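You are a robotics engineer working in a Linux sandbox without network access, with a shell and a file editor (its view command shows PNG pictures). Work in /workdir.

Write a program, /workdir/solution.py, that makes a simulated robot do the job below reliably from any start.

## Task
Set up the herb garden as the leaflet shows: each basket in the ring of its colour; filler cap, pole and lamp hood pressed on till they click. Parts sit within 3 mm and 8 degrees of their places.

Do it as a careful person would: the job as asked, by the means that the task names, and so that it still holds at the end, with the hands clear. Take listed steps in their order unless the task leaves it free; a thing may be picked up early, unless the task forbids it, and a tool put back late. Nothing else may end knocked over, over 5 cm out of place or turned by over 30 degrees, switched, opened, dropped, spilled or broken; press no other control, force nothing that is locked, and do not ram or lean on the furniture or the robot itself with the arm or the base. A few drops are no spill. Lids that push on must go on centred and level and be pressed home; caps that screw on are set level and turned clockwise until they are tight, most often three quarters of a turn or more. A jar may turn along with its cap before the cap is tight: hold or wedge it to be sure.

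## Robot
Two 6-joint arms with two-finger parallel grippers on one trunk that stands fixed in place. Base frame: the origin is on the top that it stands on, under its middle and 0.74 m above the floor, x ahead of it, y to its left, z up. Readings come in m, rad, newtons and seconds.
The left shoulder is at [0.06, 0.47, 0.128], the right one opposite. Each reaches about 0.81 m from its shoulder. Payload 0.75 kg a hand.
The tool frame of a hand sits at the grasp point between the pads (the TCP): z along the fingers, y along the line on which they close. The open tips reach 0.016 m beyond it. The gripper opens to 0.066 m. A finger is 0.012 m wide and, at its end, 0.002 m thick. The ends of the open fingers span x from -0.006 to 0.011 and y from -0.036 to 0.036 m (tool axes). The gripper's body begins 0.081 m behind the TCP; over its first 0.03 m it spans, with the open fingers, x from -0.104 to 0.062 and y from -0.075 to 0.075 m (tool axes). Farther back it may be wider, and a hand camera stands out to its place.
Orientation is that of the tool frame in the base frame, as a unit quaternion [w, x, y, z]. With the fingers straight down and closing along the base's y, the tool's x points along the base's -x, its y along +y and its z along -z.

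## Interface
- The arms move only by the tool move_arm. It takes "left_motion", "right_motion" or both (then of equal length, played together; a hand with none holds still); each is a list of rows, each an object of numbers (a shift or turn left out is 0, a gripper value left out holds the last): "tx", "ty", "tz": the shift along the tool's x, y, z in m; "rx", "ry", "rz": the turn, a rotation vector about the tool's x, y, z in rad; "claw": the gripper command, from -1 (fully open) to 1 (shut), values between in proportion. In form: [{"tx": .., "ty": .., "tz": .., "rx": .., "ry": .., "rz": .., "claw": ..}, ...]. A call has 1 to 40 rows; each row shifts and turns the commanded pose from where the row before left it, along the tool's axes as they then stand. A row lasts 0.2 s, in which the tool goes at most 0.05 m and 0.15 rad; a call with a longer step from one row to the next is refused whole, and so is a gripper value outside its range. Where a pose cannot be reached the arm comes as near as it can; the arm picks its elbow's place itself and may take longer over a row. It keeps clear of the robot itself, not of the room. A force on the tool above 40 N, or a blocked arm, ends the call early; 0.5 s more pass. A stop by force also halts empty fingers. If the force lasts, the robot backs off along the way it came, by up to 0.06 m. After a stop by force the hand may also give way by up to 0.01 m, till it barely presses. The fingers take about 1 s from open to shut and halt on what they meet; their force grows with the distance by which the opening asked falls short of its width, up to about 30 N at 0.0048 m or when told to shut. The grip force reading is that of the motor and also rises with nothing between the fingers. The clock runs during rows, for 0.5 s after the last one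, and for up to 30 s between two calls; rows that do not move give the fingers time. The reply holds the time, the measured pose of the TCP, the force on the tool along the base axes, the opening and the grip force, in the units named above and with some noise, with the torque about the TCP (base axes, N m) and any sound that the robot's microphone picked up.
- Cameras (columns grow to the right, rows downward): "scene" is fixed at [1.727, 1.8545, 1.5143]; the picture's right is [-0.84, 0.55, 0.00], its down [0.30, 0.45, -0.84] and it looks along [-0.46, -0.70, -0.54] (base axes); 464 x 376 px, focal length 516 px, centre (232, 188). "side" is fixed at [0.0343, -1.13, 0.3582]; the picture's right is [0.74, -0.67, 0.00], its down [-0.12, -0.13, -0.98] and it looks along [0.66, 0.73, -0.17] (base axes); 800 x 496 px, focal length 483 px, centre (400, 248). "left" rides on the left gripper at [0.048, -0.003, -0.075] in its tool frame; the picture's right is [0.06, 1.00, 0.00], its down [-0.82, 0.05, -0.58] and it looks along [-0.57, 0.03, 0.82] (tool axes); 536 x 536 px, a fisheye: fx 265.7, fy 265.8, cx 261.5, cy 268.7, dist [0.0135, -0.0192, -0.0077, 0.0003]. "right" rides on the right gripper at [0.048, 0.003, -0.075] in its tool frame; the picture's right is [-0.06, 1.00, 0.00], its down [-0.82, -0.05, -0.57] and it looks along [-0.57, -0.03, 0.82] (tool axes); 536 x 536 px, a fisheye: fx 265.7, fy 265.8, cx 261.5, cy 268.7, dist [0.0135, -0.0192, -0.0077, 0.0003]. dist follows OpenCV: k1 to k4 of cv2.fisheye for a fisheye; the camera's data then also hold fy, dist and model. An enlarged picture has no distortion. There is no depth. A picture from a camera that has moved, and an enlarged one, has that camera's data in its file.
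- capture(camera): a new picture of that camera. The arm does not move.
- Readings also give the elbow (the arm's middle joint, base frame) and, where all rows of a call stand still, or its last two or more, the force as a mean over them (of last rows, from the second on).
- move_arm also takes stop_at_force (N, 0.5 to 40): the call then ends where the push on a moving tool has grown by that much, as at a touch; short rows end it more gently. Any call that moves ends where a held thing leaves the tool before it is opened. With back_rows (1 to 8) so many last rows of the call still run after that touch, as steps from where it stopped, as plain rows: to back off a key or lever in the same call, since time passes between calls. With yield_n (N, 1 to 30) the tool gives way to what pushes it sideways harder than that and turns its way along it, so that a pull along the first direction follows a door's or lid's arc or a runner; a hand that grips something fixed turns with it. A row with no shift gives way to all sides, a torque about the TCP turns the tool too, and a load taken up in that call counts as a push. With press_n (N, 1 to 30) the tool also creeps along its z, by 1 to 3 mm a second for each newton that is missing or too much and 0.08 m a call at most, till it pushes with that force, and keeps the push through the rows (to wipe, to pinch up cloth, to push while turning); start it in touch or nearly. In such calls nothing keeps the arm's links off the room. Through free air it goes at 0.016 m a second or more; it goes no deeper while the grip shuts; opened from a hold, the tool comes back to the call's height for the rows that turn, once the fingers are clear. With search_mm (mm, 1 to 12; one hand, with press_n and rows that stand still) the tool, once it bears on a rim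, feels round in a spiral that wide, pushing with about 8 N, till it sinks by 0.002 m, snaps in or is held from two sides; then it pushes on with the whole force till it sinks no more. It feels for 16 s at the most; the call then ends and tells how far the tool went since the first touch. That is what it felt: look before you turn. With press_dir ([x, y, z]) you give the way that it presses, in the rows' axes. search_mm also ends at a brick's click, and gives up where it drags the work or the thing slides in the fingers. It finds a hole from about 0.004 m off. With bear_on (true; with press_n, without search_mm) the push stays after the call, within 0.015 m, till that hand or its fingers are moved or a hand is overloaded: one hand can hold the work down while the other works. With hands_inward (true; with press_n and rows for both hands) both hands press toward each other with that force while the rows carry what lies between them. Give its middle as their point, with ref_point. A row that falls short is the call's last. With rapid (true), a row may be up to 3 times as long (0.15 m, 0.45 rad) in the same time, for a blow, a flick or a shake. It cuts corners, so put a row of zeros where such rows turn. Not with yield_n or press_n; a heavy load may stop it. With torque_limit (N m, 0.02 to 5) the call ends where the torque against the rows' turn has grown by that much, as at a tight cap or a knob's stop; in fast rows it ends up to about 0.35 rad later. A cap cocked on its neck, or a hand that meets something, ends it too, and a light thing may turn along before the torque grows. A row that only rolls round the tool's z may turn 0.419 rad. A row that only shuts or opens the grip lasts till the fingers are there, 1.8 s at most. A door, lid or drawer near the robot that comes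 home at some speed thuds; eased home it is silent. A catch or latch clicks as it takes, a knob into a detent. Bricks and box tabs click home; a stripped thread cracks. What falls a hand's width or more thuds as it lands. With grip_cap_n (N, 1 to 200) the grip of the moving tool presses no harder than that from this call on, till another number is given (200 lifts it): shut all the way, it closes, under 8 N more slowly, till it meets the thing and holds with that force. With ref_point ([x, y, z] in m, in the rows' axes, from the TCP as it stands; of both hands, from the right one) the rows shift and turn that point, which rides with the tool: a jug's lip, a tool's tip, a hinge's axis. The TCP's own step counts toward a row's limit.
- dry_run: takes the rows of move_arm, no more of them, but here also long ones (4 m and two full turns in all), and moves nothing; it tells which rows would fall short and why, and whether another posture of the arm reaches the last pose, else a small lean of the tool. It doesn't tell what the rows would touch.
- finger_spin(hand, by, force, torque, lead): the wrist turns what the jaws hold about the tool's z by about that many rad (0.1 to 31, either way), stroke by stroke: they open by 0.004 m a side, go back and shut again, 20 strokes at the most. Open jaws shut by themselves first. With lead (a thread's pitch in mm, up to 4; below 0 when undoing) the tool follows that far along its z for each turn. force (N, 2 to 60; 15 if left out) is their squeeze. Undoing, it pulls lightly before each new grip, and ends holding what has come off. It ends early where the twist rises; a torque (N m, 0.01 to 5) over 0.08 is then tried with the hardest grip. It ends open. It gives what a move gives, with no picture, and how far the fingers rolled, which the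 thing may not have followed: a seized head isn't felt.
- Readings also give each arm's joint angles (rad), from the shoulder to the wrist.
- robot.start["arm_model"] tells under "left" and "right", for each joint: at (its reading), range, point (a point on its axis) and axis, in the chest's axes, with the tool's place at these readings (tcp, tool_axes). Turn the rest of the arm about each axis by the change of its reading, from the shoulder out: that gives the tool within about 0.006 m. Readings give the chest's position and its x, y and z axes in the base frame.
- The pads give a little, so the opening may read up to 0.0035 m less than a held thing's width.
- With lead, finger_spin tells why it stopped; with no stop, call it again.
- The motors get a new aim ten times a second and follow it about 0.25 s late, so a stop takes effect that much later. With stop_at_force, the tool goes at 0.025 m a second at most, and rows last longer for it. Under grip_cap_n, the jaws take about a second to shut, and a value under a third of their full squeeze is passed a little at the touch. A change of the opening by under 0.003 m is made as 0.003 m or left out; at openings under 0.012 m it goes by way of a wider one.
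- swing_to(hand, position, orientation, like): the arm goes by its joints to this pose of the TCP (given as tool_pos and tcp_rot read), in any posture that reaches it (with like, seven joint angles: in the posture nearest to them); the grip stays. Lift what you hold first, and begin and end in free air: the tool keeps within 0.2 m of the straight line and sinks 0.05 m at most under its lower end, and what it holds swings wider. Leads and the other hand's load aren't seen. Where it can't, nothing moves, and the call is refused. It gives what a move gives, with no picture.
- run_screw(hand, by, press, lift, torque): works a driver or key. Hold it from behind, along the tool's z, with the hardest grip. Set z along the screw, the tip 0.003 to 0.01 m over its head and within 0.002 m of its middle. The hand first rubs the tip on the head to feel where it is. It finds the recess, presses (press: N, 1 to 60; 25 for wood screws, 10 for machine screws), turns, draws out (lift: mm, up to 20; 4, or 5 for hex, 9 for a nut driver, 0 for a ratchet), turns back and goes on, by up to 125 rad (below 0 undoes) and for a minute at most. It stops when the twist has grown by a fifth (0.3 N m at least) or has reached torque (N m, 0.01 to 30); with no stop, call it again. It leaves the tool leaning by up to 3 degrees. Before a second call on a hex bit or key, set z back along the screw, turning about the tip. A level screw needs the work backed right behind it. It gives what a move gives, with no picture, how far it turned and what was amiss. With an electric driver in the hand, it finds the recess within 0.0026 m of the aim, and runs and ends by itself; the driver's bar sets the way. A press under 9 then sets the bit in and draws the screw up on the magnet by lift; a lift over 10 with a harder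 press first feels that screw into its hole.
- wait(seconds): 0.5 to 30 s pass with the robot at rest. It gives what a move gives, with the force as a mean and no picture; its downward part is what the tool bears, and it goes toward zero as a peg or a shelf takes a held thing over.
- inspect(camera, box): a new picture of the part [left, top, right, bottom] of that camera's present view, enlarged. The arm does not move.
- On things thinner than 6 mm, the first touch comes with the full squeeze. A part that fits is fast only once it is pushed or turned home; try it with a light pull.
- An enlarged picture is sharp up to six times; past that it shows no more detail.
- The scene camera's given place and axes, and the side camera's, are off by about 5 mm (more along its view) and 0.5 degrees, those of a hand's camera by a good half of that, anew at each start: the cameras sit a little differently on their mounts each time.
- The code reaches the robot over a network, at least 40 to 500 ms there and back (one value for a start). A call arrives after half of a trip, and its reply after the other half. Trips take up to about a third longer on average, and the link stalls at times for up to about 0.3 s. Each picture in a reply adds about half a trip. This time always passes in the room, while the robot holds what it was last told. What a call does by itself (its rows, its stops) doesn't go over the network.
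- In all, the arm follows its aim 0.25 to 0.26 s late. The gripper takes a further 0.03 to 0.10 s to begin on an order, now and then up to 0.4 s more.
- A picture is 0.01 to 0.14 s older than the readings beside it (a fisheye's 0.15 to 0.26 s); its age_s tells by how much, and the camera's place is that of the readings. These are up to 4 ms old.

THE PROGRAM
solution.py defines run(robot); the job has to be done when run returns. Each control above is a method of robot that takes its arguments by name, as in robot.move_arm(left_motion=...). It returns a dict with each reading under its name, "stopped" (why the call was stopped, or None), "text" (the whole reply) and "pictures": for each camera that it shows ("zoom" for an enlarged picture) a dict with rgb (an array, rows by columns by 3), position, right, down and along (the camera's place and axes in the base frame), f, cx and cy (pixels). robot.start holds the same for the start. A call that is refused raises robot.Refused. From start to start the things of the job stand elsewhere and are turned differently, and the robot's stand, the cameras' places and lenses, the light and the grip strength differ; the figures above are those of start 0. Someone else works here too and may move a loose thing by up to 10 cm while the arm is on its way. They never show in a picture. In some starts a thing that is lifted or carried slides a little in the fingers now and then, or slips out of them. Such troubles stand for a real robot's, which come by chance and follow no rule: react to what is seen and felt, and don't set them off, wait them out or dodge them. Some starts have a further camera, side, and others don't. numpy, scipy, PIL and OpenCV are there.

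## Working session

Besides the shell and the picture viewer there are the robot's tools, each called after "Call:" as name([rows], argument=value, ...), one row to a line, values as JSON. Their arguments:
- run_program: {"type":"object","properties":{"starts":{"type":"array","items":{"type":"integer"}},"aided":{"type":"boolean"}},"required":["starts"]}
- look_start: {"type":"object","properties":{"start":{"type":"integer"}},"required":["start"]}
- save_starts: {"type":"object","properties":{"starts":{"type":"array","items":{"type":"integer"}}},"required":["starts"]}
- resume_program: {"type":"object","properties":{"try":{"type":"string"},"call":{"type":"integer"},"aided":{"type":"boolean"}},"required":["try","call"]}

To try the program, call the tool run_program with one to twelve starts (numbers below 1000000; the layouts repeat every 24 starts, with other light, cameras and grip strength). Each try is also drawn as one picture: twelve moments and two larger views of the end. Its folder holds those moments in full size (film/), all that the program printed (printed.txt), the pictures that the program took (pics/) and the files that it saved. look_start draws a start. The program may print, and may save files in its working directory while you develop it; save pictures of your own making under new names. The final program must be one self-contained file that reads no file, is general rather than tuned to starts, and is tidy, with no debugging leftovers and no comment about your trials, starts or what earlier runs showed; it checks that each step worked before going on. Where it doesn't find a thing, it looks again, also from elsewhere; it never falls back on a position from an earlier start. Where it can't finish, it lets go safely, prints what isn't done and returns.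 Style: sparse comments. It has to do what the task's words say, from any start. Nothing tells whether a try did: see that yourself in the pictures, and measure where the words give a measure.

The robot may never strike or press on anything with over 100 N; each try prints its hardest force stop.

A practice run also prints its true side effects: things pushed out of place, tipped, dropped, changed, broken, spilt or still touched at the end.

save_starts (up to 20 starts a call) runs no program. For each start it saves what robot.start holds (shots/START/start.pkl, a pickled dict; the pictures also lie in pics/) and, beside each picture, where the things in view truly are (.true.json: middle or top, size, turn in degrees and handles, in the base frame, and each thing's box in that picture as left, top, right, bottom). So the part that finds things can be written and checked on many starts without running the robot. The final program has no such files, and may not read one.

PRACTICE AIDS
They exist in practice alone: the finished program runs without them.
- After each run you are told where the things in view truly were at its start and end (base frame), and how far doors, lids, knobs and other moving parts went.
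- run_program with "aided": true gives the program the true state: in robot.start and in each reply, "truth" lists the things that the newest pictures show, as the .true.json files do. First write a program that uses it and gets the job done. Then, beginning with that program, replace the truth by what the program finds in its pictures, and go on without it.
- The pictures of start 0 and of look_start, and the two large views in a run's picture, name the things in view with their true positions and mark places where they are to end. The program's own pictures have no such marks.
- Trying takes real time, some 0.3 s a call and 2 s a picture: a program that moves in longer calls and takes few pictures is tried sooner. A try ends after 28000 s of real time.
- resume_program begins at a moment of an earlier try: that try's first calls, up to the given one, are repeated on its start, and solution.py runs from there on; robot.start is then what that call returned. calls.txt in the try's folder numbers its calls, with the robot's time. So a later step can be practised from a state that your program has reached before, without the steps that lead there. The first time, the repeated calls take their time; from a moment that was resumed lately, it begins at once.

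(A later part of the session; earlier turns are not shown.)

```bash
# ---------------------------------------------------------------- handling the parts

USABLE = -0.002


class Seat:
    """Where a part belongs on its base. It engages at entry above that place and is let go at drop.

    aside: where the part is held first, for a view of the seat; knob: where it is pressed to click
    """

    def __init__(self, shape, base, local, entry, drop, aside=(0, 0, 0.025), knob=None):
        self.shape, self.base, self.local, self.entry, self.drop = shape, base, local, entry, drop
        self.aside, self.knob = aside, knob
        self.part, self.clicked = None, False

    @property
    def pose(self):
        return self.local if self.base is None else levelled(self.base.pose @ self.local)

    @property
    def done(self):
        return self.part is not None and (self.knob is None or self.clicked)

    def holds(self, pose, across=0.003, up=0.0035):
        M, middle = inv(self.pose) @ pose, self.shape.height / 2 * EZ
        off = apply(M, middle) - middle
        dbg("  holds", (off * 1e3).round(1), lean_of(M), self.shape.twisted(M))  #D
        return norm(off[:2]) < across and abs(off[2]) < up and max(lean_of(M), self.shape.twisted(M)) < np.radians(8)


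class Hands(Scene):
    tank = deck = None

    @property
    def garden(self):
        """The part by which the tank, with all that is on it, is best seen."""
        return self.deck if self.deck.base is self.tank else self.tank

    def track(self, shot, thing, doubt=0.004, share=0.2):
        """Makes sure of a standing thing's place, if that share of it is in view; it may have been moved."""
        pose = thing.steady
        if thing is self.tank:
            thing = self.garden
            pose = levelled(self.tank.pose, 0) @ inv(self.tank.pose) @ thing.pose
        fit = self.fit(shot, thing.shape, pose, thing.shape.doubt(pose, doubt), thing)
        if fit.good and fit.share > 0.6 * share:
            thing.move(fit.pose)
        elif fit.share > share:
            thing.lost = True
            raise Setback(f"the {thing.name} is not where it was")

    def spot(self, shot, thing, cov):
        """Corrects a thing's pose on its base, if it shows about there."""
        fit = self.fit(shot, thing.shape, thing.pose, cov, thing)
        if fit.good:
            thing.put(fit.pose, thing.base)
        return fit.good

    def feel(self, shot, arm):
        """Follows how the load lies in the fingers."""
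        thing = arm.load
        pinched = shift(-PINCH) @ arm.hold
        fit = self.fit(shot, thing.shape, arm.pose @ arm.hold, carried(spread(0.001, 0.0005, 0.0005, 0.015, 0.04, 0.015), pinched), thing)
        if fit.support < 0.8:
            slid = [self.fit(shot, thing.shape, arm.pose @ arm.hold, carried(spread(s, 0.001, s, 0.03, 40 * s, 0.03), pinched), thing)
                    for s in (0.003, 0.007)]
            wide = max(slid, key=lambda f: f.support * f.good)
            if wide.good and wide.support > fit.support + 0.1:
                fit, arm.hold = wide, inv(arm.pose) @ wide.pose
        if fit.good:
            thing.put(fit.pose, arm)

    def ease(self, arm, shape, pose, touch, rise):
        """Rates each grip of a part at this pose, under each spin that leaves the part looking the same."""
        poses = pose @ shape.spins[:, None] @ shape.grips
        score = np.empty(poses.shape[:2])
        for width in set(shape.widths):
            some = shape.widths == width
            score[:, some] = self.comfort(arm, poses[:, some].reshape(-1, 4, 4), opening(width), touch, rise).reshape(len(poses), -1)
        return score

    def grasp(self, arm, thing, k, spin=0):
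        grip, width = thing.shape.spins[spin] @ thing.shape.grips[k], thing.shape.widths[k]
        self.make_way(arm)
        self.travel(arm, raised(thing.steady @ grip, HOVER), opening(width))
        shot = arm.look()
        self.track(shot, thing)
        for other in self.things:
            if other.base is None and other is not thing and norm(other.centre - thing.centre) < 0.13:
                self.track(shot, other, share=0.7)
        arm.trim(raised(thing.steady @ grip, HOVER), PINCH, 0.004)
        arm.glide(thing.steady @ grip, 0.06)
        self.track(arm.look(), thing, 0.002)
        target = thing.steady @ grip
        dbg("  at grasp", (untwist(inv(target) @ arm.pose) * 1e3).round(1), (arm.pose - target)[2, 3] * 1e3)  #D
        if abs((arm.pose - target)[2, 3]) > 0.002:
            arm.glide(target, 0.03)
        arm.trim(target, PINCH, 0.001)
        arm.grip(0, grip_cap_n=thing.shape.squeeze)
        dbg("  gap", arm.gap, width)  #D
        if not max(width - 0.005, 0.001) < arm.gap < width + 0.004:
            thing.lost = True
            raise Setback(f"the {thing.name} is not between the fingers")
        arm.home = Seat(thing.shape, None, thing.steady, 0.025, 0.002)
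        arm.load, arm.width = thing, arm.gap
        thing.put(thing.steady, arm)
        thing.local[1, 3] -= apply(thing.local, apply(grip, PINCH))[1]
        arm.hold = thing.local

    def release(self, arm, pose, base=None):
        thing, arm.load = arm.load, None
        thing.put(pose, base)
        arm.grip(opening(arm.width))
        arm.rise()

    def sight(self, arm, seat, doubt):
        """Looks at the load and at where it is to go; the deck hides the tank from the hand that holds it."""
        shot = arm.look()
        if seat.base and arm.load is self.deck:
            watcher = self.arms["left" if arm.side == "right" else "right"]
            watch = posture(-0.02, -0.22 * SIDE[watcher.side], 0.17, 85 * SIDE[watcher.side], 35)
            self.track(self.view(watcher, shift(self.tank.pose[:3, 3]) @ watch), self.tank, doubt)
        elif seat.base:
            self.track(shot, self.tank, doubt)
            if seat.base.shape in (MOUTH, POLE):
                self.spot(shot, seat.base, seat.base.shape.doubt(seat.base.pose, 0.0015))
        self.feel(shot, arm)

    def place(self, arm, seat):
        thing, spins = arm.load, arm.load.shape.spins
        for attempt in range(3):
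            places = raised(seat.pose, seat.drop) @ spins @ inv(thing.local)
            score = self.comfort(arm, places, opening(arm.width), [seat.base or self.deck], seat.entry + 0.01)
            if score.max() < 2 * USABLE:
                raise Setback(f"the {thing.name} lies badly in the fingers")
            spin = spins[score.argmax()]

            def over(height):
                return raised(seat.pose, height) @ spin @ inv(thing.local)

            self.travel(arm, shift(seat.aside) @ over(seat.entry + 0.005))
            self.sight(arm, seat, 0.005)
            arm.glide(over(seat.entry + 0.005), 0.06)
            self.sight(arm, seat, 0.002)
            arm.trim(over(seat.entry + 0.005), thing.local[:3, 3])
            for _ in range(2):
                high = (thing.pose - seat.pose)[2, 3] - seat.drop
                if high > 0.0015:
                    arm.sink(high)
                dbg("  at place", (untwist(inv(seat.pose @ spin) @ thing.pose) * 1e3).round(1))  #D
            self.feel(arm.look(), arm)
            if seat.holds(thing.pose, 0.006, max(0.6 * seat.entry, 0.006)):
                return self.release(arm, seat.pose, seat.base)
            dbg("BLOCKED", thing.name)  #D
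            arm.rise(seat.entry + 0.01)
            self.feel(arm.look(), arm)
        raise Setback(f"the {thing.name} does not go in")

    def carry(self, arm, thing, k, spin, seat):
        dbg("carry", arm.side, thing.name, thing.pose[:3, 3], lean_of(thing.pose), "grip", k, "to", seat.pose[:3, 3])  #D
        self.grasp(arm, thing, k, spin)
        arm.rise()
        self.feel(arm.look(), arm)
        self.place(arm, seat)

    def sits(self, shot, seat):
        """Whether the shot shows the part in its seat."""
        thing = seat.part
        if thing is not self.deck:
            self.track(shot, self.tank, 0.002)
        fit = self.fit(shot, thing.shape, seat.pose, thing.shape.doubt(seat.pose, 0.0015, 0.001, 0.03), thing)
        return fit.good and seat.holds(fit.pose)

    def confirm(self, arm, seat, shot):
        """Measures a part against its seat; in doubt, from other sides too."""
        if self.sits(shot, seat):
            return
        dbg("DOUBT", seat.part.name)  #D
        for pose in self.vantages(arm, seat.part.centre, 0.17, (0, 0.9, -0.9), (20, 10, 30)):
            if self.sits(self.view(arm, pose), seat):
                return
        thing, seat.part = seat.part, None
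        thing.put(thing.pose, None)
        thing.lost = True
        raise Setback(f"the {thing.name} does not sit right")

    def press(self, arm, seat):
        """Pushes a part home with the shut fingertips, harder and harder till it clicks."""
        thing, shot = seat.part, arm.look()
        self.track(shot, self.tank, 0.002)
        self.spot(shot, thing, thing.shape.doubt(thing.pose, 0.002, 0.2 * seat.entry, 0.03))
        knob = apply(thing.pose, seat.knob)
        thing.put(seat.pose, seat.base)
        if norm((knob - apply(seat.pose, seat.knob))[:2]) > 0.007:
            self.confirm(arm, seat, shot)
            knob = apply(seat.pose, seat.knob)
        headings = yaw_of(seat.pose) + (np.array([0, PI]) if thing is self.pole else np.arange(24) * PI / 12)
        poses = shift(knob) @ pointing(headings) @ shift(-TIP)
        target = poses[self.comfort(arm, poses, 0, [thing], 0.02).argmax()]
        self.travel(arm, raised(target, 0.012), 0)
        arm.grip(0, grip_cap_n=25)
        arm.trim(raised(target, 0.012), TIP, 0.001)
        clicks = arm.clicks
        arm.sink((arm.pose - target)[2, 3])
        for force in (12, 21, 30):
            if arm.clicks == clicks:
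                arm.push(force)
        seat.clicked = arm.clicks > clicks
        dbg("PRESSED", thing.name, seat.clicked, (apply(arm.pose, TIP) - apply(seat.pose, seat.knob)) * 1e3)  #D
        arm.rise()
        arm.grip(OPEN)
        if not seat.clicked:
            self.confirm(arm, seat, arm.look())
            raise Setback(f"the {thing.name} did not click")
        dbg("  sits", self.sits(arm.look(), seat))  #D

    def drag(self, goal, pivot):
        """The left hand slides the tank, taking new hold as often as its reach asks; it is turned at the pivot."""
        arm, tank = self.arms["left"], self.tank
        for _ in range(6):
            way = tank_way(levelled(tank.pose, 0), goal, pivot)
            if len(way) < 3:
                return
            reached = []
            for grip, width in zip(TANK.grips, TANK.widths):
                poses = way @ grip
                fine = (norm(wrist_of("left", poses), axis=1) < REACH - 0.008) & within_limits(arm.joints(poses))
                easy = self.comfort(arm, poses[:1], opening(width), [tank], HOVER)[0]
                by_wall = width < 0.01
                usable = easy > 0.001 and by_wall == (self.garden is tank)
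                reached.append((np.argmin(np.r_[fine, False]) * usable, easy - 0.05 * norm(grip[:2, 3])))
            k = max(range(len(reached)), key=reached.__getitem__)
            n = reached[k][0]
            dbg("drag", tank.pose[:2, 3], np.degrees(yaw_of(tank.pose)), "grip", k, TANK.grips[k][:3, 3], np.array(reached[k]), len(way))  #D
            if n < 2:
                raise Stuck("the tank is out of reach")
            self.grasp(arm, tank, k)
            at = eased(n + 2) * (n - 1)
            poses = np.array([blend(way[int(f)], way[min(int(f) + 1, n - 1)], f % 1) for f in at]) @ inv(way[0]) @ arm.pose
            lead = np.clip(0.2 * wrap(yaw_of(way[n - 1]) - yaw_of(way[0])), -0.07, 0.07)
            poses[:, :3, :3] = (turn(2, lead * np.minimum(at / 6, 1)) @ poses)[:, :3, :3]
            arm.follow(arm.joints(poses), free=False)
            self.release(arm, way[n - 1])
            for pose in self.vantages(arm, tank.pose[:3, 3], 0.3):
                self.track(self.view(arm, pose), tank, 0.008)
        raise Setback("the tank does not come to its place")


def tank_way(start, goal, pivot):
    twisted = wrap(yaw_of(goal) - yaw_of(start))
    stops = [np.r_[start[:2, 3], 0], np.r_[goal[:2, 3], twisted]]
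    if norm((stops[1] - stops[0]) / [0.018, 0.018, 0.12]) < 1:
        return start[None]
    if abs(twisted) > 0.4:
        stops[1:1] = np.r_[pivot[:2, 3], 0], np.r_[pivot[:2, 3], twisted]
    legs = [np.linspace(a, b, int(norm((b - a) / [0.008, 0.008, 0.06])) + 1, endpoint=False) for a, b in zip(stops, stops[1:])]
    return np.array([flat(x, y, 0, yaw_of(start) + a) for x, y, a in np.concatenate(legs + [stops[-1:]])])
EOF
rm src/p6_job.py; cat > src/p7_job.py <<'EOF'


# ---------------------------------------------------------------- the job

LOOKOUTS = {"right": [(0.36, -0.36, 0.20, 20, 5), (0.33, -0.25, 0.17, -15, 30), (0.45, -0.27, 0.16, 75, 25),
                      (0.50, -0.20, 0.19, 25, 14), (0.49, -0.30, 0.19, 5, 12), (0.42, -0.08, 0.20, 60, 30)],
            "left": [(0.40, 0.42, 0.24, -8, 12), (0.38, 0.32, 0.19, 35, 25), (0.50, 0.36, 0.22, 5, 15),
                     (0.43, 0.14, 0.23, -40, 10), (0.40, 0.24, 0.20, -70, 30), (0.48, 0.12, 0.17, -15, 25)]}
AREAS = {"right": (np.array([0.5, -0.25]), (0.2, 0.25)), "left": (np.array([0.5, 0.42]), (0.2, 0.22)),
         "middle": (np.array([0.5, 0.1]), (0.15, 0.15))}
STEPS = ("pump", "deck", "baskets", "cones", "domes", "filler cap", "pole", "lamp hood")


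class Job(Hands):
    def __init__(self, robot):
        super().__init__(robot)
        self.seats, self.undone = {}, list(STEPS)

    def find_landmark(self, arm, shots, name, shape, area):
        """Finds a large part in one of the shots, or else in further ones, and calibrates by the others."""
        centre, half = AREAS[area]
        further = (self.view(arm, pose) for aside in (0, -0.1, 0.1)
                   for pose in self.vantages(arm, np.r_[centre + [-0.05, aside], 0], 0.33, (0, 0.7, -0.7)))
        for first in itertools.chain(shots, further):
            thing = self.landmark(first, name, shape, centre, half)
            if thing:
                for shot in shots:
                    if shot is not first:
                        self.learn(shot, thing)
                return thing
        raise Stuck(f"the {name} is not to be seen")

    def take_stock(self):
        left, right = self.arms["left"], self.arms["right"]
        shots = {arm.side: [self.view(arm, posture(*at)) for at in LOOKOUTS[arm.side]] for arm in (right, left)}
        self.park(right)
        for side in SIDE:
            self.learn_fingers(shots[side][0])
        self.deck = self.find_landmark(right, shots["right"][:5], "deck", DECK, "right")
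        self.hood = self.find_landmark(left, shots["left"][:3], "lamp hood", HOOD, "left")
        self.tank = self.find_landmark(left, shots["left"][3:], "tank", TANK, "middle")
        self.things = [self.deck, self.hood, self.tank]
        self.learn(shots["right"][5], self.tank)
        for thing in self.things:
            thing.move(self.survey.mark(thing.mark))
        near = {"right": shots["right"][2:5], "left": shots["left"][:3]}

        def several(name, shape, side, count=1):
            found = self.discover(near[side], shape, *AREAS[side], shape.stances[0])[:count]
            things = [Thing(name, shape, T) for _, T in found]
            while len(things) < count:
                things.append(Thing(name, shape, flat(*AREAS[side][0], 0)))
                things[-1].lost = True
            self.things += things
            return things[0]

        self.baskets = {colour: several(colour + " basket", shape, "right") for colour, shape in BASKETS.items()}
        several("cone", CONE, "right", 5)
        several("pump", PUMP, "left")
        several("dome", DOME, "left", 5)
        self.pole = several("pole", POLE, "left")
        several("filler cap", CAP, "left")

    def lay_out(self):
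        """The seats of all parts, and the places at which each arm reaches the tank well."""
        tank, deck = self.tank, self.deck
        mouth, aside = Thing("socket", MOUTH, shift(SOCKET), tank), (0.035, 0, 0.01)
        self.seats = dict(zip(STEPS, [
            [Seat(PUMP, tank, shift(0, 0, 0.004), 0.009, 0.001, (0, 0, 0.09))],
            [Seat(DECK, tank, shift(0, 0, 0.079), 0.012, 0.0)],
            [Seat(BASKETS[colour], deck, shift(at - 0.034 * EZ), 0.034, 0.002) for colour, at in RINGS.items()],
            [Seat(CONE, basket, shift(0, 0, 0.004), 0.04, 0.012) for basket in self.baskets.values()],
            [Seat(DOME, deck, shift(at), 0.011, 0.0005, (0, 0, 0.03)) for at in RINGS.values()],
            [Seat(CAP, deck, shift(FILLER - 0.008 * EZ), 0.008, 0.001, knob=0.022 * EZ)],
            [Seat(POLE, mouth, shift(0, 0, -0.031), 0.031, 0.002, aside, 0.162 * EZ)],
            [Seat(HOOD, self.pole, shift(0, 0, 0.137), 0.025, 0.002, aside, 0.03 * EZ)]]))
        self.laid = np.concatenate([apply(thing.pose, thing.shape.cloud)[:, :2] for thing in self.things if thing is not tank])
        y = self.laid[:, 1]
        low, high = y[y < tank.pose[1, 3]].max(), y[y > tank.pose[1, 3]].min() - 0.015
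        self.stations = {"middle": flat(0.465, (low + high) / 2, 0), "right": flat(0.45, max(0.015, low + 0.09), 0),
                         "left": flat(0.44, min(0.14, high - 0.11), 0)}
        dbg("stations", low, high)  #D

    def seek(self, thing):
        """Looks for a lost thing, standing or toppled: first nearby, then all over the table."""
        shape, last = thing.shape, np.clip(thing.centre * [1, 1, 0], [0.3, -0.7, 0], [0.62, 0.7, 0])
        stances = shape.stances
        if thing is self.garden:
            stances = [shift(0, 0, thing.pose[2, 3])]
        elif self.garden is self.deck:
            stances = stances + [raised(T, self.deck.pose[2, 3] - TRAY / 2) for T in stances]
        table = sorted(grid([0.33, 0.57], np.arange(-0.6, 0.7, 0.24), [0]), key=lambda at: norm(at - last))
        for turn_away, centre in [(0, last), (0.45, last)] + [(0, at) for at in table]:
            arm = self.arms["left" if centre[1] > 0.03 or thing is self.garden else "right"]
            self.make_way(arm)
            swings = turn_away + np.array([0, 0.9, -0.9])
            shots = [self.view(arm, pose) for pose in self.vantages(arm, centre, 0.29, swings, (15, 25, 35))]
            found = [self.agree(shots, shape, seat.pose, shape.doubt(seat.pose, 0.003, 0.005, 0.15))
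                     for seats in self.seats.values() for seat in seats if seat.shape is shape and seat.part is None]
            for stance in stances:
                if max((score for score, _ in found), default=0) < 0.88:
                    area = (self.garden.pose[:2, 3], (0.15, 0.09)) if stance[2, 3] > 0.07 and thing is not self.garden else (centre, (0.14, 0.14))
                    found += self.discover(shots, shape, *area, stance, 0.01 if thing is self.garden else 0.08)
            score, pose = max(found, key=lambda f: f[0], default=(0, None))
            dbg("SEEK", thing.name, centre, score, pose if pose is None else np.r_[pose[:3, 3], lean_of(pose), yaw_of(pose)])  #D
            if score > 0.7:
                thing.move(pose)
                thing.lost = False
                return
        raise Stuck(f"the {thing.name} is not to be seen")

    def share_tank(self):
        """Both arms take the tank's place, so that they agree on it."""
        tank = self.tank
        tank.mark = self.survey.add_mark(levelled(tank.pose, 0), 0.005, 0.03)
        for side, swings in (("left", (0, -0.7)), ("right", (0, 0.5, -0.4))):
            arm = self.arms[side]
            self.make_way(arm)
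            for pose in self.vantages(arm, tank.pose[:3, 3], 0.29, swings):
                self.learn(self.view(arm, pose), tank)

    def choose(self, arm, things, seats):
        """The part, grip, spin and seat to go on with, if this arm has room for any; far seats come first."""
        picks = [self.ease(arm, thing.shape, thing.steady, [thing], HOVER) for thing in things]
        options = []
        for seat in seats:
            there = self.ease(arm, seat.shape, raised(seat.pose, seat.drop), [seat.base, *things], seat.entry + 0.01).max(0)
            for thing, pick in zip(things, picks):
                if thing.shape is seat.shape:
                    score = np.minimum(pick.max(0), there) + 0.1 * (pick.max(0) + there)
                    k = score.argmax()
                    far = norm(seat.pose[:3, 3] - SHOULDER[arm.side])
                    options.append((score[k] * np.exp(4 * np.sign(score[k]) * (far - 0.6)), (thing, k, pick[:, k].argmax(), seat)))
        score, choice = max(options, key=lambda option: option[0])
        dbg("  choose", arm.side, score)  #D
        return choice if score > USABLE else None

    def restage(self, thing, seat):
        """Puts a part down on the bare table in a way that brings it nearer to its seat."""
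        shape, arms = thing.shape, list(self.arms.values())
        taken = np.concatenate([apply(other.pose, other.shape.cloud)[:, :2] for other in self.things if other is not thing])
        margin = max(shape.size, shape.height / 2)
        spots = [at for at in grid(np.arange(0.34, 0.6, 0.06), np.arange(-0.6, 0.7, 0.04))
                 if norm(self.laid - at, axis=1).min() > margin + 0.04 and norm(taken - at, axis=1).min() > margin + 0.03]
        spots.sort(key=lambda at: norm(at - thing.centre[:2]))
        stops = [flat(*at, -stance_lift(k), yaw) @ stance for at in spots[:24:3] for k, stance in enumerate(shape.stances)
                 if stance[2, 2] > -0.5 for yaw in (np.arange(8) * PI / 4 if k or shape.turns else [0])]
        if not stops:
            raise Stuck(f"there is no room to turn the {thing.name}")
        here = np.array([self.ease(arm, shape, thing.steady, [thing], HOVER) for arm in arms])
        there = np.array([self.ease(arm, shape, raised(seat.pose, seat.drop), [seat.base, thing], seat.entry).max(0) for arm in arms])
        held = np.array([[self.ease(arm, shape, T, [thing], HOVER).max(0) for arm in arms] for T in stops])
        onward = np.minimum(held, there).max((1, 2))
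        between = np.minimum(held[:, None], held).max((2, 3))
        onward = np.maximum(onward, np.minimum(between, onward).max(1) - 0.005)
        score = np.minimum(here.max(1), held)
        score = np.minimum(score, onward[:, None, None]) + 0.05 * score
        stop, a, k = np.unravel_index(score.argmax(), score.shape)
        dbg("RESTAGE", thing.name, score.max(), len(stops), lean_of(stops[stop]))  #D
        if score.max() < 2 * USABLE:
            raise Stuck(f"there is no way to take the {thing.name}")
        self.carry(arms[a], thing, k, here[a, :, k].argmax(), Seat(shape, None, stops[stop], 0.015, 0.001))

    def advance(self, arm, seats):
        """Brings one more part into its seat."""
        empty = [seat for seat in seats if seat.part is None]
        things = [thing for thing in self.things if thing.base is None and any(thing.shape is seat.shape for seat in empty)]
        for thing, seat in itertools.product(things, empty):
            if thing.shape is seat.shape and norm(thing.pose[:3, 3] - seat.pose[:3, 3]) < 0.02 and seat.holds(thing.pose):
                seat.part = thing
                return thing.put(seat.pose, seat.base)
        for arm in sorted(self.arms.values(), key=lambda other: other is not arm):
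            choice = self.choose(arm, things, empty)
            if choice:
                thing, _, _, seat = choice
                self.carry(arm, *choice)
                seat.part = thing
                if seat.knob is None:
                    self.confirm(arm, seat, arm.look())
                return
        self.restage(things[0], next(seat for seat in empty if seat.shape is things[0].shape))

    def recover(self, arm):
        """Empties the hand and takes it clear: a load is put back, one that has slipped out counts as lost."""
        thing = arm.load
        if thing:
            arm.rest(1.0)
            if thing is not self.tank and arm.gap > max(arm.width - 0.005, 0.002):
                with contextlib.suppress(Setback):
                    arm.rise()
                    return self.place(arm, arm.home)
                with contextlib.suppress(Setback):
                    lowest = apply(thing.pose, thing.shape.cloud)[:, 2].min()
                    arm.glide(raised(arm.pose, -lowest), 0.03, free=False, stop_at_force=8)
            thing.lost = True
            self.release(arm, thing.pose)
        elif self.room(arm, arm.pose[None], OPEN)[0] < 0.02:
            arm.grip(opening(arm.gap))
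            arm.rise()

    def carry_out(self, step, side, station):
        arm, seats = self.arms[side], self.seats[step]
        for _ in range(len(seats) + 10):
            try:
                for thing in self.things:
                    if thing.lost:
                        self.seek(thing)
                if all(seat.done for seat in seats):
                    if len(seats) > 1:
                        self.review(arm, seats)
                    return self.undone.remove(step)
                self.drag(self.stations[station], self.stations["middle"])
                if step == "deck":
                    self.share_tank()
                if any(seat.part is None for seat in seats):
                    self.advance(arm, seats)
                else:
                    self.press(arm, seats[0])
            except Setback as setback:
                print(f"Trying again: {setback}.")
                dbg("SETBACK", setback)  #D
                self.clear_hands()
        raise Stuck(f"too many setbacks with the {step}")

    def review(self, arm, seats):
        """Makes sure that no part of a step has been pushed out by a later one."""
        self.make_way(arm)
        for pose in self.vantages(arm, self.deck.centre, 0.24):
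            shot = self.view(arm, pose)
            for seat in seats:
                self.confirm(arm, seat, shot)

    def clear_hands(self):
        for arm in self.arms.values():
            with contextlib.suppress(Setback):
                self.recover(arm)

    def work(self):
        self.take_stock()
        for thing in self.things:
            if thing.lost:
                self.seek(thing)
        self.lay_out()
        self.carry_out("pump", "left", "middle")
        for step in STEPS[1:4]:
            self.carry_out(step, "right", "right")
        for step in STEPS[4:]:
            self.carry_out(step, "left", "left")


def stance_lift(k):
    return TRAY / 2 if k else TRAY


def run(robot):
    job = Job(robot)
    try:
        job.work()
    except (Stuck, Setback, robot.Refused) as trouble:
        print(f"Stopped: {trouble}. Not done: {', '.join(job.undone)}.")
        dbg("STOPPED", trouble)  #D
        job.clear_hands()
    for arm in job.arms.values():
        with contextlib.suppress(Setback, robot.Refused):
            job.park(arm)
EOF
python3 build.py dev.py && python3 - <<'EOF'
import re
s=open('/workdir/t_stock.py').read()
s=s.replace("job.view=view;","job.view=view;job.park=lambda a:None;")
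s=s.replace("job.domes","job.things if d.name=='dome'").replace("job.cap.pose","job.things[-1].pose").replace("len(job.things)","sum(not t.lost for t in job.things)")
s=s.replace("round(1e3*min(norm(d.pose[:2,3]-t[:2]) for t in T),1)","round(1e3*float(min(norm(d.pose[:2,3]-t[:2]) for t in T)),1)")
s=s.replace("    pickle.dump((job.survey","    print('   z',np.array([t.pose[2,3]*1e3 for t in job.things]).round(0),'lean %.3f'%max(lean_of(t.pose) for t in job.things))\n    pickle.dump((job.survey")
open('/workdir/t_stock.py','w').write(s)
EOF
(python3 t_stock.py 0 2 3 4 > /tmp/o1 2>&1 & python3 t_stock.py 5 6 7 8 > /tmp/o2 2>&1; wait; cat /tmp/o1 /tmp/o2)
```

```text
0 21 21.6s tank [-1. -4.] deck [-0.7 -4.3] pole [0.603 0.596 0.006] 45.0 cap [0.604 0.527 0.002]
   domes [4.3, 71.2, 3.7, 3.7, 3.0]
   z [16.  4.  0.  1.  3.  2.  2.  2.  2.  2.  2.  2.  3.  3.  4.  4.  5.  5.  3.  6.  2.] lean 0.025
2 21 21.8s tank [ 9.2 -0.7] deck [8.1 0.5] pole [0.546 0.519 0.002] 92.0 cap [0.622 0.521 0.002]
   domes [8.6, 66.1, 8.7, 12.8, 8.7]
   z [16.  4.  0.  5.  4.  4.  2.  2.  4.  2.  3.  3.  4.  2.  5.  5.  4.  1.  3.  2.  2.] lean 0.034
3 21 20.0s tank [0.2 0.5] deck [-0.8  0.4] pole [0.548 0.557 0.009] 91.0 cap [0.618 0.547 0.002]
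   domes [62.9, 0.3, 0.6, 0.7, 2.0]
   z [16.  4.  0.  6.  5.  4.  2.  2.  3.  4.  4.  3.  2.  3.  6.  6.  6.  5.  4.  9.  2.] lean 0.025
4 21 19.3s tank [-1.  -2.8] deck [-4.3 -1.1] pole [0.54  0.543 0.005] 85.0 cap [0.618 0.542 0.003]
   domes [72.9, 1.9, 4.1, 4.4, 2.6]
   z [16.  4.  0.  5.  4.  4.  2.  3.  3.  3.  1.  3.  4.  3.  6.  5.  4.  4.  5.  5.  3.] lean 0.025
5 21 22.0s tank [-5.3 -4. ] deck [-4.3 -3.8] pole [0.515 0.501 0.003] 94.0 cap [0.592 0.507 0.004]
   domes [71.7, 6.4, 6.3, 7.5, 7.2]
   z [16.  4.  0.  4.  3.  3.  2.  3.  3.  3.  3.  3.  3.  3.  5.  6.  6.  7.  5.  3.  4.] lean 0.031
6 21 22.7s tank [1.3 0.2] deck [1. 0.] pole [0.54  0.522 0.002] 85.0 cap [0.615 0.514 0.002]
   domes [72.0, 2.7, 2.3, 1.2, 5.2]
   z [16.  4.  0.  3.  5.  3.  2.  2.  4.  4.  3.  1.  2.  2.  5.  5.  5.  5.  2.  2.  2.] lean 0.035
7 21 20.6s tank [0.8 2.1] deck [1.7 2.1] pole [0.519 0.532 0.003] 94.0 cap [0.595 0.539 0.004]
   domes [75.6, 2.0, 1.9, 2.2, 1.7]
   z [16.  4.  0.  6.  5.  4.  2.  3.  4.  4.  2.  3.  4.  3.  6.  6.  6.  6.  4.  3.  4.] lean 0.029
8 21 22.3s tank [-4. -6.] deck [-6.7 -4.1] pole [0.522 0.525 0.001] 91.0 cap [0.599 0.526 0.002]
   domes [5.0, 70.1, 6.5, 6.6, 7.3]
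   z [16.  4.  0.  2.  3.  2.  2.  2.  2.  3.  3.  3.  2.  3.  5.  4.  5.  4.  1.  1.  2.] lean 0.031
```

```bash
cd /workdir && ls && wc -l src/*.py
```

```text
a.py
bench.py
build.py
cal8.py
calfit.py
dev.py
ed.py
eng.py
expl.py
kin.py
lib.py
m_deck.py
m_fing.py
m_parts.py
m_tank.py
mont.py
off.py
old
pics
rp.py
runs
shape.py
shots
solution.py
src
start0
sv0.pkl
sv1.pkl
t_det.py
t_small.py
t_stock.py
tru.py
truth.py
vis0.py
x_survey.py
  144 src/p1_geom.py
  362 src/p2_vision.py
  201 src/p3_models.py
  177 src/p4_arm.py
  227 src/p5_scene.py
  260 src/p6_hands.py
  265 src/p7_job.py
 1636 total
```

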